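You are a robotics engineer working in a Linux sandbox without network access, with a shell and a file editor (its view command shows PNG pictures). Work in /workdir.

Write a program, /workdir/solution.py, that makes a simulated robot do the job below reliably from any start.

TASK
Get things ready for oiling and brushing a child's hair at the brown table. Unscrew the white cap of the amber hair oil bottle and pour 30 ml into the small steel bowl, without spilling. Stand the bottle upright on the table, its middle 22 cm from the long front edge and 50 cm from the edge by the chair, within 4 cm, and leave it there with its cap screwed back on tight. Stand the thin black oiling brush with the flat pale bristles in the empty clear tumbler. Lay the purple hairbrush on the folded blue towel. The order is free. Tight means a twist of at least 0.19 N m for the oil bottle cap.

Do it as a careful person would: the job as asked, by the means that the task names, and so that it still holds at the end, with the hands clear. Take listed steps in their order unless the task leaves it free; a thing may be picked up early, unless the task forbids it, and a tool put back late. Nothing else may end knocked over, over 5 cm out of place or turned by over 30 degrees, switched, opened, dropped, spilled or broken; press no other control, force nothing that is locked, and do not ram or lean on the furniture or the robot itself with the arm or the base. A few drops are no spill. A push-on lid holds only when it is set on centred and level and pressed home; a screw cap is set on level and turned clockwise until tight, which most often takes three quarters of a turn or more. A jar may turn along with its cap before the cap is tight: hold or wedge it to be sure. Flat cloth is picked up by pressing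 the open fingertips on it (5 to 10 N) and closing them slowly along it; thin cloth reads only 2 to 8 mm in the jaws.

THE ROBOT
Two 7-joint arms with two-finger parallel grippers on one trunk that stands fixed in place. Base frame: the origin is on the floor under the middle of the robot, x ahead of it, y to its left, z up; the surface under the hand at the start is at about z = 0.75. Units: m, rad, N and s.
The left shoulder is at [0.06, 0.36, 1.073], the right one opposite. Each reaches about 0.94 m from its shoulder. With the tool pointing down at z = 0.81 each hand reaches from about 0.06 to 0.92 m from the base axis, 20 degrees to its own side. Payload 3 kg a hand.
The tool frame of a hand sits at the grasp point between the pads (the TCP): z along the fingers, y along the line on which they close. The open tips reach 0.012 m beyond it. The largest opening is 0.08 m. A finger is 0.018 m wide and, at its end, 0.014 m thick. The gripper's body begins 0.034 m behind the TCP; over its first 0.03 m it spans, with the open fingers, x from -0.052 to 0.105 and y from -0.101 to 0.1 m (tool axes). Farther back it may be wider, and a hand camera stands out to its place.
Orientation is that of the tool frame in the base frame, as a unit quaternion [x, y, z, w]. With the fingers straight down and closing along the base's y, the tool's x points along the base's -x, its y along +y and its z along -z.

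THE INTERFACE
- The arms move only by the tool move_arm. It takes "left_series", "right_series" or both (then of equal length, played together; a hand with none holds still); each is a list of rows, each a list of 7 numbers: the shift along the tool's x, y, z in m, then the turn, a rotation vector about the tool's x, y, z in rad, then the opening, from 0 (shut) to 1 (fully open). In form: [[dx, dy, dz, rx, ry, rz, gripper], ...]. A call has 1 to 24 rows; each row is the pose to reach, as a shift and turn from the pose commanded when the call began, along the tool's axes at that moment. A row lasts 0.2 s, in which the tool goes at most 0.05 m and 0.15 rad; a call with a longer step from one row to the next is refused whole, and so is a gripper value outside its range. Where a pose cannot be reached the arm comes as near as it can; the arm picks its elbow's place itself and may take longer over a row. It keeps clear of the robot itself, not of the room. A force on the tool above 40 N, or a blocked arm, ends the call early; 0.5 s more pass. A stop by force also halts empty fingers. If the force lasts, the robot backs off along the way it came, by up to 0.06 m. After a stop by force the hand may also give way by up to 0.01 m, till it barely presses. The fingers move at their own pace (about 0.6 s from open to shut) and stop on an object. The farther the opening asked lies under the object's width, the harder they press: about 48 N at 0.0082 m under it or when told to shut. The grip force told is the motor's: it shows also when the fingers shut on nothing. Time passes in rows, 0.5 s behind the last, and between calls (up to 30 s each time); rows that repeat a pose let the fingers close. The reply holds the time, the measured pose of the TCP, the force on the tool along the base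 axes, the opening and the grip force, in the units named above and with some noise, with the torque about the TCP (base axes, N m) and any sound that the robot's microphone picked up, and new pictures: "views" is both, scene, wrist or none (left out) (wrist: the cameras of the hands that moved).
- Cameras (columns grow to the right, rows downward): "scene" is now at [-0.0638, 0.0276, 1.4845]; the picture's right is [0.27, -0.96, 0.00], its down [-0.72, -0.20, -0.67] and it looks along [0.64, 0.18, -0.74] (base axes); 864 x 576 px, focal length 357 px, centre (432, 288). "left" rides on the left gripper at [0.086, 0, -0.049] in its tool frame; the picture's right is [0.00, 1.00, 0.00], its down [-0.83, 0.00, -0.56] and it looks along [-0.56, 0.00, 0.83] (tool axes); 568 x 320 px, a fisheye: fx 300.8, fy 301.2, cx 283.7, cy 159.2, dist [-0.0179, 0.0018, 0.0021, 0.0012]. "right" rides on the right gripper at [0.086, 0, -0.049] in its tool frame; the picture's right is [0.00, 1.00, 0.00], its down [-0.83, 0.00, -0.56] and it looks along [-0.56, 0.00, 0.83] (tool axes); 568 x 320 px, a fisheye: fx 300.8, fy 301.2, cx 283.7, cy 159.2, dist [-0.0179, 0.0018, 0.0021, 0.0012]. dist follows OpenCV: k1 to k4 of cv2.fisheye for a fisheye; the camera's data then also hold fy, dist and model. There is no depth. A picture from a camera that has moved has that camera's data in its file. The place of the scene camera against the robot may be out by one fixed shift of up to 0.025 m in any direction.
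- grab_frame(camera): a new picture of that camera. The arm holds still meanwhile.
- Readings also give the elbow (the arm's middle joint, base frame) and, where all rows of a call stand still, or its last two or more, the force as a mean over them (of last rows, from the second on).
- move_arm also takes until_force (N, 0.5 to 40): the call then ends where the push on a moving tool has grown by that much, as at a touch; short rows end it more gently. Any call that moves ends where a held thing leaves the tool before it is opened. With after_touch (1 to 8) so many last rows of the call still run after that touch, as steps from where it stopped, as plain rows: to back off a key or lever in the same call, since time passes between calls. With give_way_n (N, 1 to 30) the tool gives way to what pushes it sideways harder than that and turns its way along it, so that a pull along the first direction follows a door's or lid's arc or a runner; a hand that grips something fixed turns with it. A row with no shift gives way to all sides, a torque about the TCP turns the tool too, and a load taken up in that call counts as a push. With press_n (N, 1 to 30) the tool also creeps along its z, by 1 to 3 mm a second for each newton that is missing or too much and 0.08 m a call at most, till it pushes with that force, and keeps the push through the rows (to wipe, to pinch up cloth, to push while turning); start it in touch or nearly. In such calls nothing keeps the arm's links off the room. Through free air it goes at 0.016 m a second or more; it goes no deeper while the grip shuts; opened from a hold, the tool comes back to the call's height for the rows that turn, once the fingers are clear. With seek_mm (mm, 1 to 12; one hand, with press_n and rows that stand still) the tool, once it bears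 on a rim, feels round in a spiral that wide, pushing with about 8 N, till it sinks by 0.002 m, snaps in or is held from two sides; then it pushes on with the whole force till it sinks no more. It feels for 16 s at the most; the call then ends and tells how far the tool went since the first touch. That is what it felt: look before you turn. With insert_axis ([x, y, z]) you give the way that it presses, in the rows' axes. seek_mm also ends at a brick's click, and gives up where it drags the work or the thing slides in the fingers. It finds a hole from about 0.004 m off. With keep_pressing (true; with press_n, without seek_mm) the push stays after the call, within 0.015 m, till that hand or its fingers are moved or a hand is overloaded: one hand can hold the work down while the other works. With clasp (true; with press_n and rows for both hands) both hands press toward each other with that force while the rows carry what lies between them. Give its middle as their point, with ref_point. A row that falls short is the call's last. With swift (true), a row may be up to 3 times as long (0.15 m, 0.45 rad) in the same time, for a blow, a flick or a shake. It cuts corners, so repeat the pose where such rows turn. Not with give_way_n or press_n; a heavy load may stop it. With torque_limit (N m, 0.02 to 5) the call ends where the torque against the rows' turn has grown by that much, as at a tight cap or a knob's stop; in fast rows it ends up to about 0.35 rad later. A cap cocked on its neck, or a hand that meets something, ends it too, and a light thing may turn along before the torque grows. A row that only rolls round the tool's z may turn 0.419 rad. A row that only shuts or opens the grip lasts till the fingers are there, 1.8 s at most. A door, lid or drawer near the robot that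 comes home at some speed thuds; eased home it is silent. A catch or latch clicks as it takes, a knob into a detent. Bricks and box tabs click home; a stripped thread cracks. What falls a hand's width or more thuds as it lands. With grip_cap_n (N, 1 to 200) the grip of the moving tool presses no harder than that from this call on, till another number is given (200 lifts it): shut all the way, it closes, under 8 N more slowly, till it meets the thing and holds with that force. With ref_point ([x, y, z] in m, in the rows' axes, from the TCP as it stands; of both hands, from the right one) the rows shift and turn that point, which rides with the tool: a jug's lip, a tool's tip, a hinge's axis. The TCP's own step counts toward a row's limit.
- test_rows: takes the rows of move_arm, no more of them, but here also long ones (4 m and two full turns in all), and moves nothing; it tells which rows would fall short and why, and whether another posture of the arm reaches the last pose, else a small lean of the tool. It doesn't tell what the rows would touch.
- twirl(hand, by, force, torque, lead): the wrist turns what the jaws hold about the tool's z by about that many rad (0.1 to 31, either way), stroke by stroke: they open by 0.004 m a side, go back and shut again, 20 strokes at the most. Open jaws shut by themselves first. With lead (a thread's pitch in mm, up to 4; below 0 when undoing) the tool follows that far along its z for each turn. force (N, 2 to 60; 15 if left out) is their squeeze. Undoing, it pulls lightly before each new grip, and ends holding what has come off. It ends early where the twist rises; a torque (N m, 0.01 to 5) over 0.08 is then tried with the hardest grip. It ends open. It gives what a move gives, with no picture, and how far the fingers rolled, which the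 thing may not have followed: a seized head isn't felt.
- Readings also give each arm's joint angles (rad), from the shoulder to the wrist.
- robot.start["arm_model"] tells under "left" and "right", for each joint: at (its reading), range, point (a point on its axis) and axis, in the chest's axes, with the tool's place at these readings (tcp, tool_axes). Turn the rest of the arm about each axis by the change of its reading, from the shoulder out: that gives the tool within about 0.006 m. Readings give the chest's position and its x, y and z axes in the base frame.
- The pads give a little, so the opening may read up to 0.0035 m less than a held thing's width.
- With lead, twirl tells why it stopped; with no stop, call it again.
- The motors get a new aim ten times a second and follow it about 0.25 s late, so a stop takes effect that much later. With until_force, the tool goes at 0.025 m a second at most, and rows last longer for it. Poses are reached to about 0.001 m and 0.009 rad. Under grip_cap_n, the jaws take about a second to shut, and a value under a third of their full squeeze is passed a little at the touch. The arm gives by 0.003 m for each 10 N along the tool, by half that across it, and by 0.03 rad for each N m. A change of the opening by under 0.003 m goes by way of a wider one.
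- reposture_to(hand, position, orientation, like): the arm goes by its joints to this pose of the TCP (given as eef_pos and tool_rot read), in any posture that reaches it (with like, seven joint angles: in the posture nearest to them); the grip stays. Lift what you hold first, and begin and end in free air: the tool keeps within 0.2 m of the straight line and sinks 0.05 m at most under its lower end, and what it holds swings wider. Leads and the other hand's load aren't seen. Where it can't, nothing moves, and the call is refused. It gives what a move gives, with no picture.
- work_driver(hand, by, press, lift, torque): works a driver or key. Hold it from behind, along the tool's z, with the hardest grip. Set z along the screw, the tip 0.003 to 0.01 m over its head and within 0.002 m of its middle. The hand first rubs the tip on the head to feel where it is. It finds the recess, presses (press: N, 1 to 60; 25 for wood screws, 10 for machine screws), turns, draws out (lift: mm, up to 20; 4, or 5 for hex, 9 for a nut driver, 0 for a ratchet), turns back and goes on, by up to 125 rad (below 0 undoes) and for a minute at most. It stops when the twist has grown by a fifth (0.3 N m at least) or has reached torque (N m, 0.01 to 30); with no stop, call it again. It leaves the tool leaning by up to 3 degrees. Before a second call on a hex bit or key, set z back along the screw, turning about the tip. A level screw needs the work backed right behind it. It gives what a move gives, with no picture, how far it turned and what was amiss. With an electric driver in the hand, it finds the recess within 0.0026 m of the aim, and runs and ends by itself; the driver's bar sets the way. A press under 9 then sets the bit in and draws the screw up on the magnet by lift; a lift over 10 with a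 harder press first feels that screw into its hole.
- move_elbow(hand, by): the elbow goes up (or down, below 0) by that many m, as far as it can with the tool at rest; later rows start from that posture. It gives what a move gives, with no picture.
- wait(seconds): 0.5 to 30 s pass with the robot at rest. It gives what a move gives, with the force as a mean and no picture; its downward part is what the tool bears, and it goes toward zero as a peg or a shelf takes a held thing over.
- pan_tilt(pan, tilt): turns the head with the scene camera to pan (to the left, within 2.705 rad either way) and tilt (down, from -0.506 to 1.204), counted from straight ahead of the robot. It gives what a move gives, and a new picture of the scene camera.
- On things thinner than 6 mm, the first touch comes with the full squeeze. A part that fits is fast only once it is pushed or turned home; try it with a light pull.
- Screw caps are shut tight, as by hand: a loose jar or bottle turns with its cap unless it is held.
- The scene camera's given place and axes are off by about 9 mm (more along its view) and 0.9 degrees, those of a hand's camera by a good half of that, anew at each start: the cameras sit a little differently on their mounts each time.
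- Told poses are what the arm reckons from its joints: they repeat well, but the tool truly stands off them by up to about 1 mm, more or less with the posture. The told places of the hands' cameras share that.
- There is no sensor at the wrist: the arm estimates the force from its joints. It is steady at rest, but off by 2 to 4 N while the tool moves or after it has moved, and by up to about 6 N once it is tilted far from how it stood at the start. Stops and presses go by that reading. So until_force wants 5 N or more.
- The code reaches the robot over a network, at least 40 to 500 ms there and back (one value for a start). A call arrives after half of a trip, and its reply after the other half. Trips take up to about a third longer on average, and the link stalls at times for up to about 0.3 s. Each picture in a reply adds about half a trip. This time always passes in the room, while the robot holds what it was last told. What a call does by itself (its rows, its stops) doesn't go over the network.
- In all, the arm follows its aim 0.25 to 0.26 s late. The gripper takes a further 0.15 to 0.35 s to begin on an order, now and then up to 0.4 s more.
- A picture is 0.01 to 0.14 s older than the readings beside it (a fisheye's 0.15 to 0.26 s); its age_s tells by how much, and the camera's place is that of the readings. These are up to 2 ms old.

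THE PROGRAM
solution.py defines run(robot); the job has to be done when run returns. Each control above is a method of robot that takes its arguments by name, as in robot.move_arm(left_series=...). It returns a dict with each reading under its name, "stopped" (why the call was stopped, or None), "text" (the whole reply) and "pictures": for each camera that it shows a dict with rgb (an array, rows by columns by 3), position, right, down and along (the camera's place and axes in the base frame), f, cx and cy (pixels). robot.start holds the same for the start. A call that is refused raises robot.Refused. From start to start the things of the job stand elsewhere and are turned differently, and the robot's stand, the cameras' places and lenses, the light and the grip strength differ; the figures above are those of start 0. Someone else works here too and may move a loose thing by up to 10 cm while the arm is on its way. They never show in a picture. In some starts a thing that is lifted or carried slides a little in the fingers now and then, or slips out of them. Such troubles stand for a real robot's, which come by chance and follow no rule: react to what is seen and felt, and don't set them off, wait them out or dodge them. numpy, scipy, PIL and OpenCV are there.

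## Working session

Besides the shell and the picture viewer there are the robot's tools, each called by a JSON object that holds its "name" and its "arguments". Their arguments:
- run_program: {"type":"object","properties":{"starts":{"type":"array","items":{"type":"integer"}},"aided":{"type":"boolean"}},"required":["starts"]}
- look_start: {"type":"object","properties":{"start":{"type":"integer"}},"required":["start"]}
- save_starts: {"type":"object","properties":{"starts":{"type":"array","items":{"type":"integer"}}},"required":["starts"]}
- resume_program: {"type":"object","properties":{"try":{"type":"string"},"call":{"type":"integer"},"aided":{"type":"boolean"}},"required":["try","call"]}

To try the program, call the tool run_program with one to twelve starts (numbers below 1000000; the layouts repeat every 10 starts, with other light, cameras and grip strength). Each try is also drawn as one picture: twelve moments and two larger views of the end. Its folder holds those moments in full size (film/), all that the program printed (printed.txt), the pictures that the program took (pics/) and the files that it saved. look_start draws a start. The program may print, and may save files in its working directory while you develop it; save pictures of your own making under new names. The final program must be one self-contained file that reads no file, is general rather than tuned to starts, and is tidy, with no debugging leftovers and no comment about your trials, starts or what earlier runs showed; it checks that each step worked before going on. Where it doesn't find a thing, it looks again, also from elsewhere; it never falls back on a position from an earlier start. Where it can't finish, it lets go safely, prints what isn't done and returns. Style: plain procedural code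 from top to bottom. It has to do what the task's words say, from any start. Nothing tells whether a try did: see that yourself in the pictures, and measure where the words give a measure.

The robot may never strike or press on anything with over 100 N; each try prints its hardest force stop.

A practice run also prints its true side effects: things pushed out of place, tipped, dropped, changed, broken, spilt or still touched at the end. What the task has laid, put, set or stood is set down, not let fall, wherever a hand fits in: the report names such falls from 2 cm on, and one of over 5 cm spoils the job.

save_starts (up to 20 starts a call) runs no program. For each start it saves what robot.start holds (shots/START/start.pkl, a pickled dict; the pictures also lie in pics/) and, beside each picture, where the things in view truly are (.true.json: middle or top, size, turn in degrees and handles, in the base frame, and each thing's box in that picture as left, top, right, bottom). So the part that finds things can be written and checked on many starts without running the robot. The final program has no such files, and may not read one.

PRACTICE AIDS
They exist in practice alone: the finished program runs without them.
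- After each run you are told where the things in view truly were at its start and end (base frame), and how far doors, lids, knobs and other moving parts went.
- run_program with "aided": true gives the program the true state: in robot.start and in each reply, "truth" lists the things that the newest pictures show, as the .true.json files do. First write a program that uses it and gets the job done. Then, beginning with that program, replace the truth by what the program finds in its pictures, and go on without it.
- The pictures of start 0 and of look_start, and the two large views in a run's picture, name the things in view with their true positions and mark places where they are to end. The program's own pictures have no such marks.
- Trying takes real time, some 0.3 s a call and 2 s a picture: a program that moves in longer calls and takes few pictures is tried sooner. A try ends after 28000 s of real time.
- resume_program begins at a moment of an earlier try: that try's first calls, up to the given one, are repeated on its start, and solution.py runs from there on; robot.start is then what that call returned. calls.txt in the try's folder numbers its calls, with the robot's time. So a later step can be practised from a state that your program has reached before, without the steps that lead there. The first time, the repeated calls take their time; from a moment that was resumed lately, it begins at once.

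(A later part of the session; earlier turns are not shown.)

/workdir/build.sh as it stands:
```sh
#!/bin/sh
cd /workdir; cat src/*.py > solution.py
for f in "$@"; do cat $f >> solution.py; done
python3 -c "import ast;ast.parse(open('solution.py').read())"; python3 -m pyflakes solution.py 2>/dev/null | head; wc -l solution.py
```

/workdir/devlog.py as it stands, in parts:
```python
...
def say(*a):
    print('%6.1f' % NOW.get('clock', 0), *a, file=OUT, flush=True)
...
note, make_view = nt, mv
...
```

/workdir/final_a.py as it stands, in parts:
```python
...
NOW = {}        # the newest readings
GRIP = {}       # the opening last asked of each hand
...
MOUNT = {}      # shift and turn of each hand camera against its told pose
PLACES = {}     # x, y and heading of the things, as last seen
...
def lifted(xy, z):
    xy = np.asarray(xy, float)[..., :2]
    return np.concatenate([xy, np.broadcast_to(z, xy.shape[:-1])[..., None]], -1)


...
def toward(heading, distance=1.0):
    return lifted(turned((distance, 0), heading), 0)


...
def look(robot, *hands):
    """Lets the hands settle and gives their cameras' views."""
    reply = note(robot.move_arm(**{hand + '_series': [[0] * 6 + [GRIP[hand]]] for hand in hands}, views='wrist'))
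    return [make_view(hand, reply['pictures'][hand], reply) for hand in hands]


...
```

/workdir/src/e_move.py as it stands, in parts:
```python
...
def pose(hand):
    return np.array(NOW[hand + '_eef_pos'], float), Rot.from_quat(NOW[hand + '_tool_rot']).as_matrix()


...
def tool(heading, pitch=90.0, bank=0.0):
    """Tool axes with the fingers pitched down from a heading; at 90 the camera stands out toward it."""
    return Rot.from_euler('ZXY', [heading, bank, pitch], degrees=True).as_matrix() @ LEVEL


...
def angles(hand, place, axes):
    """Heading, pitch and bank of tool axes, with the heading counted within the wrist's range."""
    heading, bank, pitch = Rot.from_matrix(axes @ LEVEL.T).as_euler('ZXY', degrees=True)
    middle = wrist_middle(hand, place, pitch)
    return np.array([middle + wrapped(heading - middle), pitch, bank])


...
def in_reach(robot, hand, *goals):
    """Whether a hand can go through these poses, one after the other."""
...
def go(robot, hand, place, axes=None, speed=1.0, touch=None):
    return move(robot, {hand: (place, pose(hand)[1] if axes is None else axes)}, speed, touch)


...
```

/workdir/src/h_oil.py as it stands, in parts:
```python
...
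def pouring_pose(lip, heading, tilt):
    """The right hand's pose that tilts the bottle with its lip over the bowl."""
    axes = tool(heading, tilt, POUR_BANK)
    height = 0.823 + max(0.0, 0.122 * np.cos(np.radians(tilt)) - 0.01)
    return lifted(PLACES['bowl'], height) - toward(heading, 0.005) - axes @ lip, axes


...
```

{"name": "run_program", "arguments": {"starts": [60,61,62,63,64,65,66,67,68,69]}}

```text
start 60: the program ran to its end; ended at 575 s after 292 calls; force stops 0; side effects: none; picture: runs/038_start60/film.png
truly, at the start (base frame, m): hair oil bottle middle [0.518, 0.017, 0.811], turned -152.0 degrees; steel oil bowl middle [0.397, -0.187, 0.769], turned -57.0 degrees; table front strip top [0.478, 0.14, 0.75], turned -90.0 degrees; oiling brush middle [0.539, -0.136, 0.754], turned 122.0 degrees; tumbler middle [0.677, 0.048, 0.796], turned -132.0 degrees; hairbrush middle [0.431, 0.0, 0.77], turned -90.0 degrees; folded hand towel middle [0.453, 0.392, 0.777], turned 86.0 degrees; oil bottle cap middle [0.518, 0.017, 0.869], turned -152.0 degrees; hair piece middle [0.66, -0.325, 0.753], its own corners [[0.641, -0.185, 0.753], [0.621, -0.425, 0.753], [0.693, -0.465, 0.753], [0.679, -0.185, 0.753]], 100% lying open; charging plug middle [0.674, 0.245, 0.753], turned 141.0 degrees; hair band middle [0.725, -0.203, 0.752]
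truly, at the end (base frame, m): hair oil bottle middle [0.566, 0.009, 0.811], turned -153.0 degrees; steel oil bowl middle [0.397, -0.187, 0.769], turned -57.0 degrees; table front strip top [0.478, 0.14, 0.75], turned -90.0 degrees; oiling brush middle [0.677, 0.071, 0.832], turned -87.0 degrees; tumbler middle [0.677, 0.048, 0.796], turned -132.0 degrees; hairbrush middle [0.455, 0.392, 0.825], turned -95.0 degrees; folded hand towel middle [0.453, 0.392, 0.777], turned 86.0 degrees; folded notice middle [0.674, 0.443, 0.765], its own corners [[0.59, 0.408, 0.75], [0.61, 0.392, 0.807], [0.711, 0.516, 0.807], [0.691, 0.532, 0.75]], 53% lying open; hair piece middle [0.66, -0.325, 0.753], its own corners [[0.641, -0.185, 0.753], [0.621, -0.425, 0.753], [0.693, -0.465, 0.753], [0.679, -0.185, 0.753]], 100% lying open; charging plug middle [0.674, 0.245, 0.753], turned 141.0 degrees
truly, parts that move: pin box lid turns from 0 (shut) to 115 (open) degrees: -0 at the start, -0 to -0 on the way, -0 at the end; section clip jaw turns from 0 (shut) to 26 (open) degrees: -0 at the start, -0 to -0 on the way, -0 at the end; orange hair clip jaw turns from 0 (shut) to 26 (open) degrees: -0 at the start, -0 to -0 on the way, -0 at the end; card wallet flap turns from 0 (shut) to 170 (open) degrees: -0 at the start, -0 to -0 on the way, -0 at the end; radio tuning knob turns from 0 (shut) to 270 (open) degrees: 0 at the start, 0 to 0 on the way, 0 at the end; right arm of the glasses turns from 0 (shut) to 78 (open) degrees: -0 at the start, -0 to -0 on the way, -0 at the end; radio volume knob turns from 0 (shut) to 270 (open) degrees: 0 at the start, 0 to 0 on the way, 0 at the end
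Trouble: there is no clear way to the hairbrush
All done.

start 61: the program ran to its end; ended at 480 s after 286 calls; force stops 0; side effects: none; picture: runs/038_start61/film.png
truly, at the start (base frame, m): hair oil bottle middle [0.511, -0.009, 0.811], turned -91.0 degrees; steel oil bowl middle [0.499, -0.317, 0.769], turned 163.0 degrees; table front strip top [0.428, 0.14, 0.75], turned -90.0 degrees; oiling brush middle [0.377, -0.275, 0.754], turned 94.0 degrees; tumbler middle [0.707, 0.116, 0.799], turned 169.0 degrees; hairbrush middle [0.363, 0.013, 0.77], turned 91.0 degrees; folded hand towel middle [0.402, 0.295, 0.777], turned 103.0 degrees; oil bottle cap middle [0.511, -0.009, 0.869], turned -91.0 degrees; hair piece middle [0.61, -0.325, 0.753], its own corners [[0.591, -0.185, 0.753], [0.571, -0.425, 0.753], [0.643, -0.465, 0.753], [0.629, -0.185, 0.753]], 100% lying open; hair band middle [0.675, -0.203, 0.752]; charging plug middle [0.624, 0.245, 0.753], turned 141.0 degrees; dressing comb middle [0.67, -0.078, 0.752], turned -20.0 degrees; pin box lid middle [0.778, -0.208, 0.774], turned to -0.0 degrees (shut 0.0, open 115.0); section clip jaw middle [0.77, -0.34, 0.758], turned to -0.0 degrees (shut 0.0, open 26.0); pin box middle [0.778, -0.207, 0.76], turned -34.0 degrees; section clip middle [0.77, -0.335, 0.751], turned -86.0 degrees
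truly, at the end (base frame, m): hair oil bottle middle [0.521, 0.013, 0.811], turned -87.0 degrees; steel oil bowl middle [0.499, -0.317, 0.769], turned 163.0 degrees; table front strip top [0.428, 0.14, 0.75], turned -90.0 degrees; oiling brush middle [0.704, 0.142, 0.833], turned -84.0 degrees; tumbler middle [0.707, 0.116, 0.799], turned 169.0 degrees; hairbrush middle [0.411, 0.282, 0.825], turned 103.0 degrees; folded hand towel middle [0.402, 0.295, 0.777], turned 103.0 degrees; folded notice middle [0.624, 0.443, 0.765], its own corners [[0.54, 0.408, 0.75], [0.56, 0.392, 0.807], [0.661, 0.516, 0.807], [0.641, 0.532, 0.75]], 53% lying open; hair piece middle [0.61, -0.325, 0.753], its own corners [[0.591, -0.185, 0.753], [0.571, -0.425, 0.753], [0.643, -0.465, 0.753], [0.629, -0.185, 0.753]], 100% lying open; charging plug middle [0.624, 0.245, 0.753], turned 141.0 degrees; phone middle [0.696, 0.352, 0.754], turned 141.0 degrees
truly, parts that move: pin box lid turns from 0 (shut) to 115 (open) degrees: -0 at the start, -0 to -0 on the way, -0 at the end; section clip jaw turns from 0 (shut) to 26 (open) degrees: -0 at the start, -0 to -0 on the way, -0 at the end; card wallet flap turns from 0 (shut) to 170 (open) degrees: -0 at the start, -0 to -0 on the way, -0 at the end; orange hair clip jaw turns from 0 (shut) to 26 (open) degrees: -0 at the start, -0 to -0 on the way, -0 at the end; trinket box lid turns from 0 (shut) to 105 (open) degrees: -0 at the start, -0 to -0 on the way, -0 at the end; radio tuning knob turns from 0 (shut) to 270 (open) degrees: 0 at the start, 0 to 0 on the way, 0 at the end; radio volume knob turns from 0 (shut) to 270 (open) degrees: 0 at the start, 0 to 0 on the way, 0 at the end
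All done.

start 62: the program ran to its end; ended at 544 s after 297 calls; force stops 0; side effects: none; picture: runs/038_start62/film.png
truly, at the start (base frame, m): hair oil bottle middle [0.479, 0.001, 0.811], turned 0.0 degrees; steel oil bowl middle [0.371, -0.232, 0.769], turned 168.0 degrees; table front strip top [0.428, 0.09, 0.75], turned -90.0 degrees; oiling brush middle [0.447, -0.378, 0.754], turned 172.0 degrees; tumbler middle [0.753, 0.027, 0.796], turned -13.0 degrees; hairbrush middle [0.381, -0.05, 0.77], turned -90.0 degrees; folded hand towel middle [0.393, 0.339, 0.777], turned 88.0 degrees; oil bottle cap middle [0.479, 0.001, 0.869], turned 0.0 degrees; hair piece middle [0.61, -0.375, 0.753], its own corners [[0.591, -0.235, 0.753], [0.571, -0.475, 0.753], [0.643, -0.515, 0.753], [0.629, -0.235, 0.753]], 100% lying open; hair band middle [0.675, -0.253, 0.752]; pin box lid middle [0.778, -0.258, 0.774], turned to -0.0 degrees (shut 0.0, open 115.0); section clip jaw middle [0.77, -0.39, 0.758], turned to -0.0 degrees (shut 0.0, open 26.0); talc bottle cap middle [0.922, -0.253, 0.889], turned -36.0 degrees; pin box middle [0.778, -0.257, 0.76], turned -34.0 degrees; section clip middle [0.77, -0.385, 0.751], turned -86.0 degrees; charging plug middle [0.624, 0.195, 0.753], turned 141.0 degrees
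truly, at the end (base frame, m): hair oil bottle middle [0.518, -0.038, 0.811], turned -1.0 degrees; steel oil bowl middle [0.371, -0.232, 0.769], turned 168.0 degrees; table front strip top [0.428, 0.09, 0.75], turned -90.0 degrees; oiling brush middle [0.751, 0.05, 0.832], turned -86.0 degrees; tumbler middle [0.753, 0.027, 0.796], turned -13.0 degrees; hairbrush middle [0.398, 0.351, 0.825], turned -92.0 degrees; folded hand towel middle [0.393, 0.339, 0.777], turned 88.0 degrees; folded notice middle [0.624, 0.393, 0.765], its own corners [[0.54, 0.358, 0.75], [0.56, 0.342, 0.807], [0.661, 0.466, 0.807], [0.641, 0.482, 0.75]], 53% lying open; hair piece middle [0.61, -0.375, 0.753], its own corners [[0.591, -0.235, 0.753], [0.571, -0.475, 0.753], [0.643, -0.515, 0.753], [0.629, -0.235, 0.753]], 100% lying open; phone middle [0.696, 0.302, 0.754], turned 141.0 degrees; hair band middle [0.675, -0.253, 0.752]; charging plug middle [0.624, 0.195, 0.753], turned 141.0 degrees
truly, parts that move: pin box lid turns from 0 (shut) to 115 (open) degrees: -0 at the start, -0 to -0 on the way, -0 at the end; section clip jaw turns from 0 (shut) to 26 (open) degrees: -0 at the start, -0 to -0 on the way, -0 at the end; orange hair clip jaw turns from 0 (shut) to 26 (open) degrees: -0 at the start, -0 to -0 on the way, -0 at the end; card wallet flap turns from 0 (shut) to 170 (open) degrees: -0 at the start, -0 to -0 on the way, -0 at the end; trinket box lid turns from 0 (shut) to 105 (open) degrees: -0 at the start, -0 to -0 on the way, -0 at the end; radio tuning knob turns from 0 (shut) to 270 (open) degrees: 0 at the start, 0 to 0 on the way, 0 at the end; sticker booklet cover turns from 0 (shut) to 180 (open) degrees: -0 at the start, -0 to -0 on the way, -0 at the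 end; radio volume knob turns from 0 (shut) to 270 (open) degrees: 0 at the start, 0 to 0 on the way, 0 at the end
Trouble: there is no clear way to the hairbrush
All done.

start 63: the program ran to its end; ended at 500 s after 279 calls; force stops 0; side effects: none; picture: runs/038_start63/film.png
truly, at the start (base frame, m): hair oil bottle middle [0.576, 0.044, 0.811], turned 103.0 degrees; steel oil bowl middle [0.549, -0.13, 0.769], turned 165.0 degrees; table front strip top [0.478, 0.09, 0.75], turned -90.0 degrees; oiling brush middle [0.409, -0.309, 0.754], turned 35.0 degrees; tumbler middle [0.78, 0.08, 0.798], turned -133.0 degrees; hairbrush middle [0.431, -0.05, 0.77], turned -90.0 degrees; folded hand towel middle [0.476, 0.184, 0.777], turned -2.0 degrees; oil bottle cap middle [0.576, 0.044, 0.869], turned 103.0 degrees; charging plug middle [0.674, 0.195, 0.753], turned 141.0 degrees; folded notice middle [0.674, 0.393, 0.765], its own corners [[0.59, 0.358, 0.75], [0.61, 0.342, 0.807], [0.711, 0.466, 0.807], [0.691, 0.482, 0.75]], 53% lying open; hair band middle [0.725, -0.253, 0.752]; dressing comb middle [0.72, -0.128, 0.752], turned -20.0 degrees
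truly, at the end (base frame, m): hair oil bottle middle [0.569, -0.033, 0.811], turned 101.0 degrees; steel oil bowl middle [0.549, -0.13, 0.769], turned 165.0 degrees; table front strip top [0.478, 0.09, 0.75], turned -90.0 degrees; oiling brush middle [0.779, 0.105, 0.833], turned -88.0 degrees; tumbler middle [0.78, 0.08, 0.798], turned -133.0 degrees; hairbrush middle [0.475, 0.201, 0.825], turned -1.0 degrees; folded hand towel middle [0.476, 0.184, 0.777], turned -2.0 degrees; folded notice middle [0.674, 0.393, 0.765], its own corners [[0.59, 0.358, 0.75], [0.61, 0.342, 0.807], [0.711, 0.466, 0.807], [0.691, 0.482, 0.75]], 53% lying open; hair piece middle [0.66, -0.375, 0.753], its own corners [[0.641, -0.235, 0.753], [0.621, -0.475, 0.753], [0.693, -0.515, 0.753], [0.679, -0.235, 0.753]], 100% lying open
truly, parts that move: pin box lid turns from 0 (shut) to 115 (open) degrees: -0 at the start, -0 to -0 on the way, -0 at the end; orange hair clip jaw turns from 0 (shut) to 26 (open) degrees: -0 at the start, -0 to -0 on the way, -0 at the end; section clip jaw turns from 0 (shut) to 26 (open) degrees: -0 at the start, -0 to -0 on the way, -0 at the end; card wallet flap turns from 0 (shut) to 170 (open) degrees: -0 at the start, -0 to -0 on the way, -0 at the end; radio tuning knob turns from 0 (shut) to 270 (open) degrees: 0 at the start, 0 to 0 on the way, 0 at the end; trinket box lid turns from 0 (shut) to 105 (open) degrees: -0 at the start, -0 to -0 on the way, -0 at the end; sticker booklet cover turns from 0 (shut) to 180 (open) degrees: -0 at the start, -0 to -0 on the way, -0 at the end; radio volume knob turns from 0 (shut) to 270 (open) degrees: 0 at the start, 0 to 0 on the way, 0 at the end
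All done.

start 64: the program ran to its end; ended at 550 s after 302 calls; force stops 0; side effects: none; picture: runs/038_start64/film.png
truly, at the start (base frame, m): hair oil bottle middle [0.507, 0.04, 0.811], turned 70.0 degrees; steel oil bowl middle [0.506, -0.086, 0.769], turned -77.0 degrees; table front strip top [0.428, 0.19, 0.75], turned -90.0 degrees; oiling brush middle [0.407, -0.222, 0.754], turned 80.0 degrees; tumbler middle [0.803, 0.098, 0.796], turned -66.0 degrees; hairbrush middle [0.39, 0.043, 0.77], turned 92.0 degrees; folded hand towel middle [0.44, 0.33, 0.777], turned -90.0 degrees; oil bottle cap middle [0.507, 0.04, 0.869], turned 70.0 degrees; hair piece middle [0.61, -0.275, 0.753], its own corners [[0.591, -0.135, 0.753], [0.571, -0.375, 0.753], [0.643, -0.415, 0.753], [0.629, -0.135, 0.753]], 100% lying open; charging plug middle [0.624, 0.295, 0.753], turned 141.0 degrees; talc bottle cap middle [0.922, -0.153, 0.889], turned -36.0 degrees; hair band middle [0.675, -0.153, 0.752]; section clip jaw middle [0.77, -0.29, 0.758], turned to -0.0 degrees (shut 0.0, open 26.0); pin box lid middle [0.778, -0.158, 0.774], turned to -0.0 degrees (shut 0.0, open 115.0); section clip middle [0.77, -0.285, 0.751], turned -86.0 degrees; pin box middle [0.778, -0.157, 0.76], turned -34.0 degrees
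truly, at the end (base frame, m): hair oil bottle middle [0.521, 0.062, 0.811], turned 71.0 degrees; steel oil bowl middle [0.507, -0.087, 0.769], turned -78.0 degrees; table front strip top [0.428, 0.19, 0.75], turned -90.0 degrees; oiling brush middle [0.808, 0.075, 0.832], turned 103.0 degrees; tumbler middle [0.803, 0.098, 0.796], turned -66.0 degrees; hairbrush middle [0.442, 0.321, 0.825], turned 91.0 degrees; folded hand towel middle [0.44, 0.33, 0.777], turned -90.0 degrees; folded notice middle [0.624, 0.493, 0.765], its own corners [[0.54, 0.458, 0.75], [0.56, 0.442, 0.807], [0.661, 0.566, 0.807], [0.641, 0.582, 0.75]], 53% lying open; hair piece middle [0.61, -0.275, 0.753], its own corners [[0.591, -0.135, 0.753], [0.571, -0.375, 0.753], [0.643, -0.415, 0.753], [0.629, -0.135, 0.753]], 100% lying open; charging plug middle [0.624, 0.295, 0.753], turned 141.0 degrees; phone middle [0.696, 0.402, 0.754], turned 141.0 degrees; oil bottle cap middle [0.521, 0.062, 0.869], turned -17.0 degrees
truly, parts that move: section clip jaw turns from 0 (shut) to 26 (open) degrees: -0 at the start, -0 to -0 on the way, -0 at the end; pin box lid turns from 0 (shut) to 115 (open) degrees: -0 at the start, -0 to -0 on the way, -0 at the end; card wallet flap turns from 0 (shut) to 170 (open) degrees: -0 at the start, -0 to -0 on the way, -0 at the end; orange hair clip jaw turns from 0 (shut) to 26 (open) degrees: -0 at the start, -0 to -0 on the way, -0 at the end; right arm of the glasses turns from 0 (shut) to 78 (open) degrees: -0 at the start, -0 to -0 on the way, -0 at the end; left arm of the glasses turns from 0 (shut) to 78 (open) degrees: -0 at the start, -0 to -0 on the way, -0 at the end; trinket box lid turns from 0 (shut) to 105 (open) degrees: -0 at the start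, -0 to -0 on the way, -0 at the end
All done.

start 65: the program ran to its end; ended at 547 s after 294 calls; force stops 0; side effects: none; picture: runs/038_start65/film.png
truly, at the start (base frame, m): hair oil bottle middle [0.481, -0.009, 0.811], turned 81.0 degrees; steel oil bowl middle [0.486, -0.139, 0.769], turned -21.0 degrees; table front strip top [0.428, 0.09, 0.75], turned -90.0 degrees; oiling brush middle [0.416, -0.433, 0.754], turned -105.0 degrees; tumbler middle [0.727, 0.072, 0.798], turned -62.0 degrees; hairbrush middle [0.381, -0.05, 0.77], turned -90.0 degrees; folded hand towel middle [0.406, 0.226, 0.777], turned 92.0 degrees; hair piece middle [0.61, -0.375, 0.753], its own corners [[0.591, -0.235, 0.753], [0.571, -0.475, 0.753], [0.643, -0.515, 0.753], [0.629, -0.235, 0.753]], 100% lying open; oil bottle cap middle [0.481, -0.009, 0.869], turned 81.0 degrees; charging plug middle [0.624, 0.195, 0.753], turned 141.0 degrees; hair band middle [0.675, -0.253, 0.752]; section clip jaw middle [0.77, -0.39, 0.758], turned to -0.0 degrees (shut 0.0, open 26.0); phone middle [0.696, 0.302, 0.754], turned 141.0 degrees; section clip middle [0.77, -0.385, 0.751], turned -86.0 degrees; pin box lid middle [0.778, -0.258, 0.774], turned to -0.0 degrees (shut 0.0, open 115.0); card wallet flap middle [0.947, 0.119, 0.869], turned to -0.0 degrees (shut 0.0, open 170.0)
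truly, at the end (base frame, m): hair oil bottle middle [0.52, -0.037, 0.811], turned 75.0 degrees; steel oil bowl middle [0.486, -0.139, 0.769], turned -21.0 degrees; table front strip top [0.428, 0.09, 0.75], turned -90.0 degrees; oiling brush middle [0.723, 0.097, 0.833], turned -83.0 degrees; tumbler middle [0.727, 0.072, 0.798], turned -62.0 degrees; hairbrush middle [0.41, 0.232, 0.825], turned -88.0 degrees; folded hand towel middle [0.406, 0.226, 0.777], turned 92.0 degrees; folded notice middle [0.624, 0.393, 0.765], its own corners [[0.54, 0.358, 0.75], [0.56, 0.342, 0.807], [0.661, 0.466, 0.807], [0.641, 0.482, 0.75]], 53% lying open; hair piece middle [0.61, -0.375, 0.753], its own corners [[0.591, -0.235, 0.753], [0.571, -0.475, 0.753], [0.643, -0.515, 0.753], [0.629, -0.235, 0.753]], 100% lying open; phone middle [0.696, 0.302, 0.754], turned 141.0 degrees; hair band middle [0.675, -0.253, 0.752]; charging plug middle [0.624, 0.195, 0.753], turned 141.0 degrees
truly, parts that move: section clip jaw turns from 0 (shut) to 26 (open) degrees: -0 at the start, -0 to -0 on the way, -0 at the end; pin box lid turns from 0 (shut) to 115 (open) degrees: -0 at the start, -0 to -0 on the way, -0 at the end; card wallet flap turns from 0 (shut) to 170 (open) degrees: -0 at the start, -0 to -0 on the way, -0 at the end; orange hair clip jaw turns from 0 (shut) to 26 (open) degrees: -0 at the start, -0 to -0 on the way, -0 at the end; trinket box lid turns from 0 (shut) to 105 (open) degrees: -0 at the start, -0 to -0 on the way, -0 at the end; radio tuning knob turns from 0 (shut) to 270 (open) degrees: 0 at the start, 0 to 0 on the way, 0 at the end; sticker booklet cover turns from 0 (shut) to 180 (open) degrees: -0 at the start, -0 to -0 on the way, -0 at the end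; radio volume knob turns from 0 (shut) to 270 (open) degrees: 0 at the start, 0 to 0 on the way, 0 at the end
Trouble: there is no clear way to the hairbrush
All done.

start 66: the program ran to its end; ended at 537 s after 329 calls; force stops 0; side effects: none; picture: runs/038_start66/film.png
truly, at the start (base frame, m): hair oil bottle middle [0.492, 0.088, 0.811], turned 151.0 degrees; steel oil bowl middle [0.507, -0.214, 0.769], turned -78.0 degrees; table front strip top [0.478, 0.14, 0.75], turned -90.0 degrees; oiling brush middle [0.511, -0.378, 0.754], turned -9.0 degrees; tumbler middle [0.808, 0.182, 0.796], turned -58.0 degrees; hairbrush middle [0.385, -0.143, 0.77], turned -87.0 degrees; folded hand towel middle [0.458, 0.314, 0.777], turned -108.0 degrees; oil bottle cap middle [0.492, 0.088, 0.869], turned 151.0 degrees; charging plug middle [0.674, 0.245, 0.753], turned 141.0 degrees; phone middle [0.746, 0.352, 0.754], turned 141.0 degrees; folded notice middle [0.674, 0.443, 0.765], its own corners [[0.59, 0.408, 0.75], [0.61, 0.392, 0.807], [0.711, 0.516, 0.807], [0.691, 0.532, 0.75]], 53% lying open; charging cable middle [0.851, 0.127, 0.762]; hair piece middle [0.66, -0.325, 0.753], its own corners [[0.641, -0.185, 0.753], [0.621, -0.425, 0.753], [0.693, -0.465, 0.753], [0.679, -0.185, 0.753]], 100% lying open; hair band middle [0.725, -0.203, 0.752]; radio tuning knob middle [0.931, 0.194, 0.777], turned to 0.0 degrees (shut 0.0, open 270.0); card wallet flap middle [0.997, 0.169, 0.869], turned to -0.0 degrees (shut 0.0, open 170.0)
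truly, at the end (base frame, m): hair oil bottle middle [0.57, 0.012, 0.811], turned 151.0 degrees; steel oil bowl middle [0.507, -0.214, 0.769], turned -78.0 degrees; table front strip top [0.478, 0.14, 0.75], turned -90.0 degrees; oiling brush middle [0.814, 0.16, 0.832], turned 104.0 degrees; tumbler middle [0.808, 0.182, 0.796], turned -58.0 degrees; hairbrush middle [0.458, 0.321, 0.825], turned -112.0 degrees; folded hand towel middle [0.458, 0.314, 0.777], turned -108.0 degrees; folded notice middle [0.674, 0.443, 0.765], its own corners [[0.59, 0.408, 0.75], [0.61, 0.392, 0.807], [0.711, 0.516, 0.807], [0.691, 0.532, 0.75]], 53% lying open; hair piece middle [0.66, -0.325, 0.753], its own corners [[0.641, -0.185, 0.753], [0.621, -0.425, 0.753], [0.693, -0.465, 0.753], [0.679, -0.185, 0.753]], 100% lying open; charging plug middle [0.674, 0.245, 0.753], turned 141.0 degrees
truly, parts that move: radio tuning knob turns from 0 (shut) to 270 (open) degrees: 0 at the start, 0 to 0 on the way, 0 at the end; card wallet flap turns from 0 (shut) to 170 (open) degrees: -0 at the start, -0 to -0 on the way, -0 at the end; pin box lid turns from 0 (shut) to 115 (open) degrees: -0 at the start, -0 to -0 on the way, -0 at the end; section clip jaw turns from 0 (shut) to 26 (open) degrees: -0 at the start, -0 to -0 on the way, -0 at the end; orange hair clip jaw turns from 0 (shut) to 26 (open) degrees: -0 at the start, -0 to -0 on the way, -0 at the end; right arm of the glasses turns from 0 (shut) to 78 (open) degrees: -0 at the start, -0 to -0 on the way, -0 at the end; trinket box lid turns from 0 (shut) to 105 (open) degrees: -0 at the start, -0 to -0 on the way, -0 at the end; sticker booklet cover turns from 0 (shut) to 180 (open) degrees: -0 at the start, -0 to -0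 on the way, -0 at the end
All done.

start 67: the program ran to its end; ended at 535 s after 254 calls; force stops 0; side effects: none; picture: runs/038_start67/film.png
truly, at the start (base frame, m): hair oil bottle middle [0.511, -0.007, 0.811], turned -112.0 degrees; steel oil bowl middle [0.36, -0.246, 0.769], turned -2.0 degrees; table front strip top [0.428, 0.09, 0.75], turned -90.0 degrees; oiling brush middle [0.45, -0.352, 0.754], turned 90.0 degrees; tumbler middle [0.67, 0.103, 0.796], turned -100.0 degrees; hairbrush middle [0.381, -0.05, 0.77], turned -90.0 degrees; folded hand towel middle [0.391, 0.3, 0.777], turned 3.0 degrees; oil bottle cap middle [0.511, -0.007, 0.869], turned -112.0 degrees; charging plug middle [0.624, 0.195, 0.753], turned 141.0 degrees; phone middle [0.696, 0.302, 0.754], turned 141.0 degrees; folded notice middle [0.624, 0.393, 0.765], its own corners [[0.54, 0.358, 0.75], [0.56, 0.342, 0.807], [0.661, 0.466, 0.807], [0.641, 0.482, 0.75]], 53% lying open; hair piece middle [0.61, -0.375, 0.753], its own corners [[0.591, -0.235, 0.753], [0.571, -0.475, 0.753], [0.643, -0.515, 0.753], [0.629, -0.235, 0.753]], 100% lying open; hair band middle [0.675, -0.253, 0.752]; dressing comb middle [0.67, -0.128, 0.752], turned -20.0 degrees; charging cable middle [0.801, 0.077, 0.762]; pin box lid middle [0.778, -0.258, 0.774], turned to -0.0 degrees (shut 0.0, open 115.0)
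truly, at the end (base frame, m): hair oil bottle middle [0.522, -0.04, 0.811], turned -110.0 degrees; steel oil bowl middle [0.36, -0.246, 0.769], turned -2.0 degrees; table front strip top [0.428, 0.09, 0.75], turned -90.0 degrees; oiling brush middle [0.668, 0.126, 0.832], turned -84.0 degrees; tumbler middle [0.67, 0.103, 0.796], turned -100.0 degrees; hairbrush middle [0.399, 0.295, 0.825], turned 5.0 degrees; folded hand towel middle [0.391, 0.3, 0.777], turned 3.0 degrees; folded notice middle [0.624, 0.393, 0.765], its own corners [[0.54, 0.358, 0.75], [0.56, 0.342, 0.807], [0.661, 0.466, 0.807], [0.641, 0.482, 0.75]], 53% lying open; hair piece middle [0.61, -0.375, 0.753], its own corners [[0.591, -0.235, 0.753], [0.571, -0.475, 0.753], [0.643, -0.515, 0.753], [0.629, -0.235, 0.753]], 100% lying open; phone middle [0.696, 0.302, 0.754], turned 141.0 degrees; hair band middle [0.675, -0.253, 0.752]; oil bottle cap middle [0.522, -0.04, 0.869], turned 160.0 degrees; charging plug middle [0.624, 0.195, 0.753], turned 141.0 degrees
truly, parts that move: pin box lid turns from 0 (shut) to 115 (open) degrees: -0 at the start, -0 to -0 on the way, -0 at the end; orange hair clip jaw turns from 0 (shut) to 26 (open) degrees: -0 at the start, -0 to -0 on the way, -0 at the end; section clip jaw turns from 0 (shut) to 26 (open) degrees: -0 at the start, -0 to -0 on the way, -0 at the end; card wallet flap turns from 0 (shut) to 170 (open) degrees: -0 at the start, -0 to -0 on the way, -0 at the end; trinket box lid turns from 0 (shut) to 105 (open) degrees: -0 at the start, -0 to -0 on the way, -0 at the end; radio tuning knob turns from 0 (shut) to 270 (open) degrees: 0 at the start, 0 to 0 on the way, 0 at the end; radio volume knob turns from 0 (shut) to 270 (open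) degrees: 0 at the start, 0 to 0 on the way, 0 at the end
All done.

start 68: the program ran to its end; ended at 521 s after 295 calls; force stops 0; side effects: none; picture: runs/038_start68/film.png
truly, at the start (base frame, m): hair oil bottle middle [0.537, -0.007, 0.811], turned -4.0 degrees; steel oil bowl middle [0.331, -0.27, 0.769], turned 73.0 degrees; table front strip top [0.428, 0.14, 0.75], turned -90.0 degrees; oiling brush middle [0.498, -0.328, 0.754], turned 67.0 degrees; tumbler middle [0.716, 0.161, 0.796], turned 5.0 degrees; hairbrush middle [0.384, -0.011, 0.77], turned -77.0 degrees; folded hand towel middle [0.402, 0.279, 0.777], turned 66.0 degrees; oil bottle cap middle [0.537, -0.007, 0.869], turned -4.0 degrees; hair piece middle [0.61, -0.325, 0.753], its own corners [[0.591, -0.185, 0.753], [0.571, -0.425, 0.753], [0.643, -0.465, 0.753], [0.629, -0.185, 0.753]], 100% lying open; hair band middle [0.675, -0.203, 0.752]; charging plug middle [0.624, 0.245, 0.753], turned 141.0 degrees; pin box lid middle [0.778, -0.208, 0.774], turned to -0.0 degrees (shut 0.0, open 115.0); dressing comb middle [0.67, -0.078, 0.752], turned -20.0 degrees; pin box middle [0.778, -0.207, 0.76], turned -34.0 degrees; section clip jaw middle [0.77, -0.34, 0.758], turned to -0.0 degrees (shut 0.0, open 26.0); section clip middle [0.77, -0.335, 0.751], turned -86.0 degrees
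truly, at the end (base frame, m): hair oil bottle middle [0.519, 0.009, 0.811], turned -4.0 degrees; steel oil bowl middle [0.331, -0.27, 0.769], turned 73.0 degrees; table front strip top [0.428, 0.14, 0.75], turned -90.0 degrees; oiling brush middle [0.714, 0.184, 0.832], turned -84.0 degrees; tumbler middle [0.716, 0.161, 0.796], turned 5.0 degrees; hairbrush middle [0.41, 0.278, 0.825], turned -112.0 degrees; folded hand towel middle [0.402, 0.279, 0.777], turned 66.0 degrees; folded notice middle [0.624, 0.443, 0.765], its own corners [[0.54, 0.408, 0.75], [0.56, 0.392, 0.807], [0.661, 0.516, 0.807], [0.641, 0.532, 0.75]], 53% lying open; hair piece middle [0.61, -0.325, 0.753], its own corners [[0.591, -0.185, 0.753], [0.571, -0.425, 0.753], [0.643, -0.465, 0.753], [0.629, -0.185, 0.753]], 100% lying open; charging plug middle [0.624, 0.245, 0.753], turned 141.0 degrees; phone middle [0.696, 0.352, 0.754], turned 141.0 degrees
truly, parts that move: pin box lid turns from 0 (shut) to 115 (open) degrees: -0 at the start, -0 to -0 on the way, -0 at the end; section clip jaw turns from 0 (shut) to 26 (open) degrees: -0 at the start, -0 to -0 on the way, -0 at the end; card wallet flap turns from 0 (shut) to 170 (open) degrees: -0 at the start, -0 to -0 on the way, -0 at the end; orange hair clip jaw turns from 0 (shut) to 26 (open) degrees: -0 at the start, -0 to -0 on the way, -0 at the end; trinket box lid turns from 0 (shut) to 105 (open) degrees: -0 at the start, -0 to -0 on the way, -0 at the end; radio tuning knob turns from 0 (shut) to 270 (open) degrees: 0 at the start, 0 to 0 on the way, 0 at the end; radio volume knob turns from 0 (shut) to 270 (open) degrees: 0 at the start, 0 to 0 on the way, 0 at the end; sticker booklet cover turns from 0 (shut) to 180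 (open) degrees: -0 at the start, -0 to -0 on the way, -0 at the end
Trouble: stopped in row 1 (left hand): the arm was blocked (arm near the other arm); the commanded pose is now the measured one
All done.

start 69: the program ran to its end; ended at 471 s after 300 calls; force stops 0; side effects: none; picture: runs/038_start69/film.png
truly, at the start (base frame, m): hair oil bottle middle [0.581, 0.13, 0.811], turned -36.0 degrees; steel oil bowl middle [0.53, -0.07, 0.769], turned -90.0 degrees; table front strip top [0.478, 0.19, 0.75], turned -90.0 degrees; oiling brush middle [0.41, -0.18, 0.754], turned -177.0 degrees; tumbler middle [0.699, 0.231, 0.796], turned 17.0 degrees; hairbrush middle [0.392, 0.032, 0.77], turned 81.0 degrees; folded hand towel middle [0.49, 0.33, 0.777], turned -90.0 degrees; oil bottle cap middle [0.581, 0.13, 0.869], turned -36.0 degrees; charging plug middle [0.674, 0.295, 0.753], turned 141.0 degrees; hair band middle [0.725, -0.152, 0.752]; folded notice middle [0.673, 0.494, 0.765], its own corners [[0.59, 0.458, 0.75], [0.61, 0.442, 0.807], [0.711, 0.566, 0.807], [0.691, 0.583, 0.75]], 53% lying open; dressing comb middle [0.72, -0.028, 0.752], turned -19.0 degrees; hair piece middle [0.66, -0.275, 0.753], its own corners [[0.641, -0.135, 0.753], [0.621, -0.375, 0.753], [0.693, -0.415, 0.753], [0.679, -0.135, 0.753]], 100% lying open; phone middle [0.746, 0.403, 0.754], turned 141.0 degrees; pin box lid middle [0.828, -0.157, 0.774], turned to -0.0 degrees (shut 0.0, open 115.0); pin box middle [0.828, -0.157, 0.76], turned -33.0 degrees
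truly, at the end (base frame, m): hair oil bottle middle [0.57, 0.062, 0.811], turned -33.0 degrees; steel oil bowl middle [0.53, -0.07, 0.769], turned -90.0 degrees; table front strip top [0.478, 0.19, 0.75], turned -90.0 degrees; oiling brush middle [0.706, 0.209, 0.832], turned 112.0 degrees; tumbler middle [0.699, 0.231, 0.796], turned 17.0 degrees; hairbrush middle [0.488, 0.315, 0.825], turned 92.0 degrees; folded hand towel middle [0.49, 0.33, 0.777], turned -90.0 degrees; folded notice middle [0.673, 0.494, 0.765], its own corners [[0.59, 0.458, 0.75], [0.61, 0.442, 0.807], [0.711, 0.566, 0.807], [0.691, 0.583, 0.75]], 53% lying open; hair piece middle [0.66, -0.275, 0.753], its own corners [[0.641, -0.135, 0.753], [0.621, -0.375, 0.753], [0.693, -0.415, 0.753], [0.679, -0.135, 0.753]], 100% lying open; charging plug middle [0.674, 0.295, 0.753], turned 141.0 degrees; oil bottle cap middle [0.57, 0.062, 0.869], turned -124.0 degrees
truly, parts that move: pin box lid turns from 0 (shut) to 115 (open) degrees: -0 at the start, -0 to -0 on the way, -0 at the end; section clip jaw turns from 0 (shut) to 26 (open) degrees: -0 at the start, -0 to -0 on the way, -0 at the end; orange hair clip jaw turns from 0 (shut) to 26 (open) degrees: -0 at the start, -0 to -0 on the way, -0 at the end; card wallet flap turns from 0 (shut) to 170 (open) degrees: -0 at the start, -0 to -0 on the way, -0 at the end; radio tuning knob turns from 0 (shut) to 270 (open) degrees: 0 at the start, 0 to 0 on the way, 0 at the end; radio volume knob turns from 0 (shut) to 270 (open) degrees: 0 at the start, 0 to 0 on the way, 0 at the end; right arm of the glasses turns from 0 (shut) to 78 (open) degrees: -0 at the start, -0 to -0 on the way, -0 at the end
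All done.
```

View /workdir/runs/038_start68/film.png

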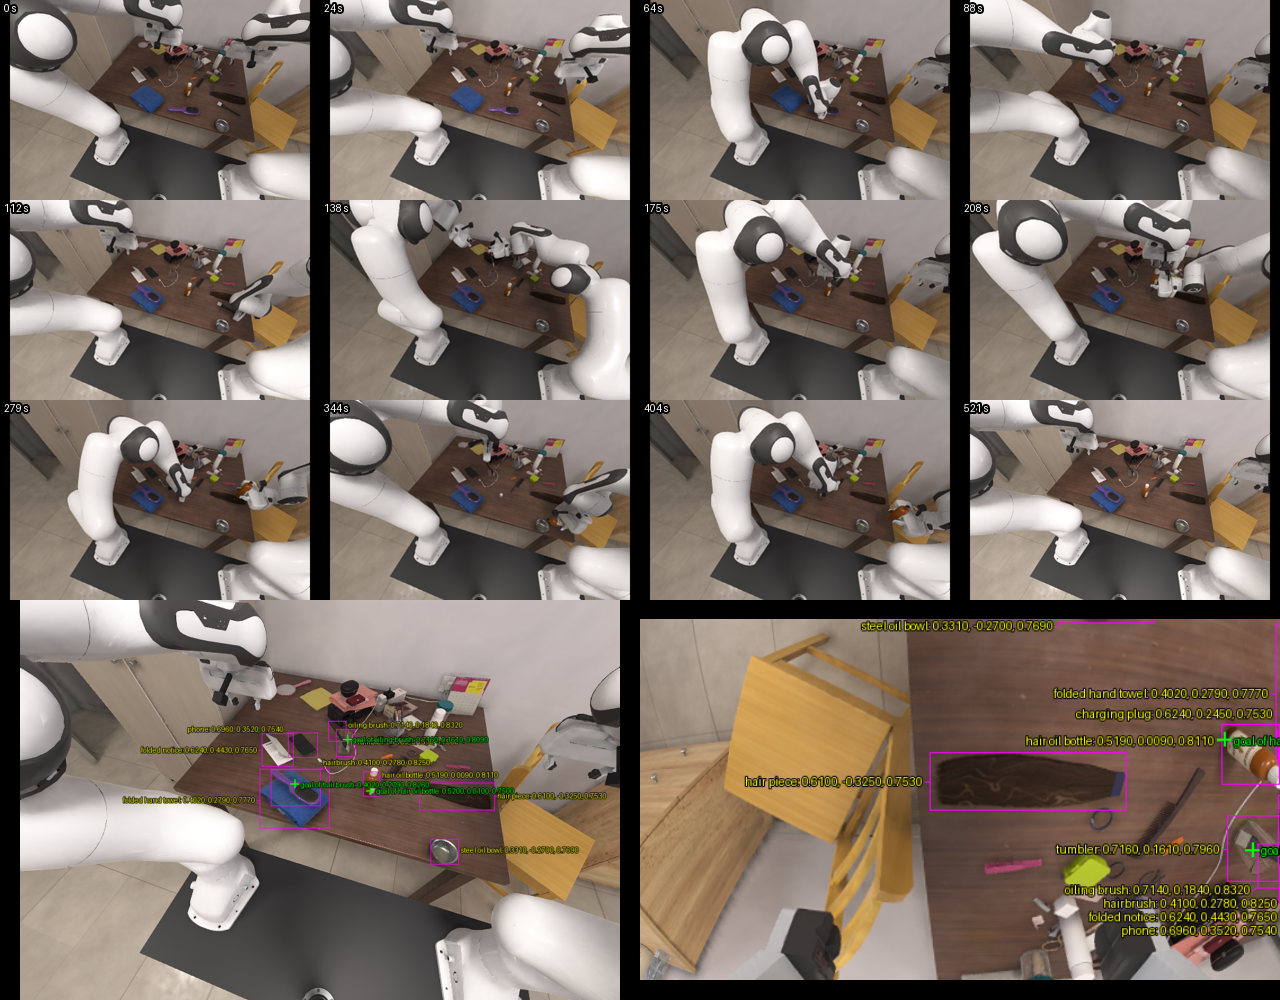

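```bash
cd /workdir; ls runs/038_start68/film; awk '{printf "%s:%s:%s ", $1,$2,substr($4,1,4)} END{print ""}' runs/038_start68/calls.txt | cut -d' ' -f125-235
```

```text
00_0s.png
01_24s.png
02_64s.png
03_88s.png
04_112s.png
05_138s.png
06_175s.png
07_208s.png
08_279s.png
09_344s.png
10_404s.png
11_521s.png
125:267.6:move 126:270.1:move 127:271.2:move 128:276.2:move 129:277.4:move 130:279.0:move 131:280.5:move 132:280.6:test 133:282.2:move 134:283.6:move 135:283.8:test 136:288.0:move 137:288.1:test 138:290.9:move 139:291.7:move 140:294.1:move 141:294.2:test 142:295.6:move 143:296.5:move 144:296.7:test 145:298.8:wait 146:299.0:grab 147:300.9:move 148:301.7:move 149:301.9:grab 150:302.8:move 151:302.9:grab 152:303.8:move 153:304.0:grab 154:304.9:move 155:305.0:grab 156:306.0:move 157:306.1:grab 158:307.0:move 159:307.1:grab 160:308.1:move 161:308.2:grab 162:309.1:move 163:309.3:grab 164:310.2:move 165:310.3:grab 166:311.3:move 167:311.4:grab 168:312.3:move 169:312.4:grab 170:313.4:move 171:313.5:grab 172:314.5:move 173:314.6:grab 174:315.5:move 175:315.7:grab 176:316.6:move 177:316.7:grab 178:317.6:move 179:317.8:grab 180:318.7:move 181:318.8:grab 182:319.8:move 183:319.9:grab 184:320.8:move 185:320.9:grab 186:321.9:move 187:322.0:grab 188:322.9:move 189:323.1:grab 190:325.1:move 191:325.2:grab 192:326.1:move 193:326.3:grab 194:327.2:move 195:327.3:grab 196:329.8:move 197:329.9:grab 198:331.2:move 199:331.3:grab 200:333.0:move 201:333.1:grab 202:335.1:move 203:335.3:grab 204:337.4:move 205:339.0:move 206:339.2:test 207:340.8:move 208:344.4:move 209:348.9:move 210:351.3:move 211:355.4:move 212:356.2:move 213:359.2:move 214:360.1:move 215:363.2:move 216:364.1:move 217:366.3:move 218:366.4:test 219:370.9:move 220:371.0:test 221:374.2:move 222:375.8:move 223:378.1:move 224:378.3:test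 225:379.7:move 226:380.6:move 227:380.8:test 228:382.9:wait 229:383.0:grab 230:383.3:test 231:384.7:move 232:388.3:move 233:392.8:move 234:395.2:move 235:395.4:test
```

```bash
cd /workdir && cat > x13.py <<'E'
def experiment(robot):
    MOUNT.update(left=np.zeros(6), right=np.zeros(6)); GRIP.update(left=0.6,right=0)
    note(robot.start)
    PLACES['bowl']=np.array([0.331,-0.27,0]); heading=105
    p,R=pose('right'); say(p, angles('right',p,R), pose('left')[0], angles('left',*pose('left')))
    lip=np.linalg.solve(R, lifted(PLACES['bowl'],0.823+max(0,0.122*np.cos(np.radians(70))-0.01))-toward(heading,0.005)-p); say('lip',lip)
    first=True
    for side,pitch,distance in ((0,98,.18),(0,98,.21),(20,98,.18),(-20,98,.18),(0,110,.18),(20,110,.18)):
        camera = lifted(PLACES['bowl'], 0.765 + 1.11 * distance) + toward(heading + side, distance)
        axes = tool(heading + side, pitch); place = camera - axes @ (0.086, 0, -0.049)
        out=[]
        try:
            go(robot,'left',place,axes,speed=0.5)
            out.append('reach100=%s'%in_reach(robot,'right',pouring_pose(lip,heading,100)))
            go(robot,'right',*pouring_pose(lip,heading,86),speed=0.5)
            for tilt in range(87,104):
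                t=NOW['clock']; go(robot,'right',*pouring_pose(lip,heading,tilt)); out.append('%d:%.1f'%(tilt,NOW['clock']-t))
        except Trouble as e: out.append(str(e)[:70])
        say(side,pitch,distance,*out); say('   ',NOW['left_elbow'],NOW['right_elbow'],NOW['left_joint angles'],NOW['right_joint angles'], NOW['left_ft_force'], NOW['right_ft_force'])
        if first:
            r=robot.pan_tilt(pan=-0.55,tilt=0.9); cv2.imwrite('near.png',np.asarray(r['pictures']['scene']['rgb'])[...,::-1]); first=False
        look(robot,'left')
        go(robot,'right',*pouring_pose(lip,heading,70),speed=0.6)
E
./build.sh devlog.py x13.py
```

```text
1816 solution.py
```

{"name": "resume_program", "arguments": {"try": "038_start68", "call": 144}}

```text
start 68: the program ran to its end; ended at 433 s after 133 calls; force stops 0; side effects: oil tipped; oil is still touched; picture: runs/039_start68/film.png
truly, at the start (base frame, m): hair oil bottle middle [0.537, -0.007, 0.811], turned -4.0 degrees; steel oil bowl middle [0.331, -0.27, 0.769], turned 73.0 degrees; table front strip top [0.428, 0.14, 0.75], turned -90.0 degrees; oiling brush middle [0.498, -0.328, 0.754], turned 67.0 degrees; tumbler middle [0.716, 0.161, 0.796], turned 5.0 degrees; hairbrush middle [0.384, -0.011, 0.77], turned -77.0 degrees; folded hand towel middle [0.402, 0.279, 0.777], turned 66.0 degrees; oil bottle cap middle [0.537, -0.007, 0.869], turned -4.0 degrees; hair piece middle [0.61, -0.325, 0.753], its own corners [[0.591, -0.185, 0.753], [0.571, -0.425, 0.753], [0.643, -0.465, 0.753], [0.629, -0.185, 0.753]], 100% lying open; hair band middle [0.675, -0.203, 0.752]; charging plug middle [0.624, 0.245, 0.753], turned 141.0 degrees; pin box lid middle [0.778, -0.208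, 0.774], turned to -0.0 degrees (shut 0.0, open 115.0); dressing comb middle [0.67, -0.078, 0.752], turned -20.0 degrees; pin box middle [0.778, -0.207, 0.76], turned -34.0 degrees; section clip jaw middle [0.77, -0.34, 0.758], turned to -0.0 degrees (shut 0.0, open 26.0); section clip middle [0.77, -0.335, 0.751], turned -86.0 degrees
truly, at the end (base frame, m): hair oil bottle middle [0.344, -0.331, 0.843], turned 11.0 degrees; steel oil bowl middle [0.331, -0.27, 0.769], turned 73.0 degrees; tumbler middle [0.716, 0.161, 0.796], turned 5.0 degrees; hairbrush middle [0.41, 0.278, 0.825], turned -112.0 degrees; folded hand towel middle [0.402, 0.279, 0.777], turned 66.0 degrees; hair piece middle [0.61, -0.325, 0.753], its own corners [[0.591, -0.185, 0.753], [0.571, -0.425, 0.753], [0.643, -0.465, 0.753], [0.629, -0.185, 0.753]], 100% lying open; hair band middle [0.675, -0.203, 0.752]; oil bottle cap middle [0.512, 0.033, 0.761], turned 177.0 degrees; section clip jaw middle [0.77, -0.34, 0.758], turned to -0.0 degrees (shut 0.0, open 26.0); section clip middle [0.77, -0.335, 0.751], turned -86.0 degrees; dressing comb middle [0.67, -0.078, 0.752], turned -20.0 degrees
truly, parts that move: pin box lid turns from 0 (shut) to 115 (open) degrees: -0 at the start, -0 to -0 on the way, -0 at the end; section clip jaw turns from 0 (shut) to 26 (open) degrees: -0 at the start, -0 to -0 on the way, -0 at the end; card wallet flap turns from 0 (shut) to 170 (open) degrees: -0 at the start, -0 to -0 on the way, -0 at the end; orange hair clip jaw turns from 0 (shut) to 26 (open) degrees: -0 at the start, -0 to -0 on the way, -0 at the end; trinket box lid turns from 0 (shut) to 105 (open) degrees: -0 at the start, -0 to -0 on the way, -0 at the end; radio tuning knob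 turns from 0 (shut) to 270 (open) degrees: 0 at the start, 0 to 0 on the way, 0 at the end; radio volume knob turns from 0 (shut) to 270 (open) degrees: 0 at the start, 0 to 0 on the way, 0 at the end; sticker booklet cover turns from 0 (shut) to 180 (open) degrees: -0 at the start, -0 to -0 on the way, -0 at the end
```

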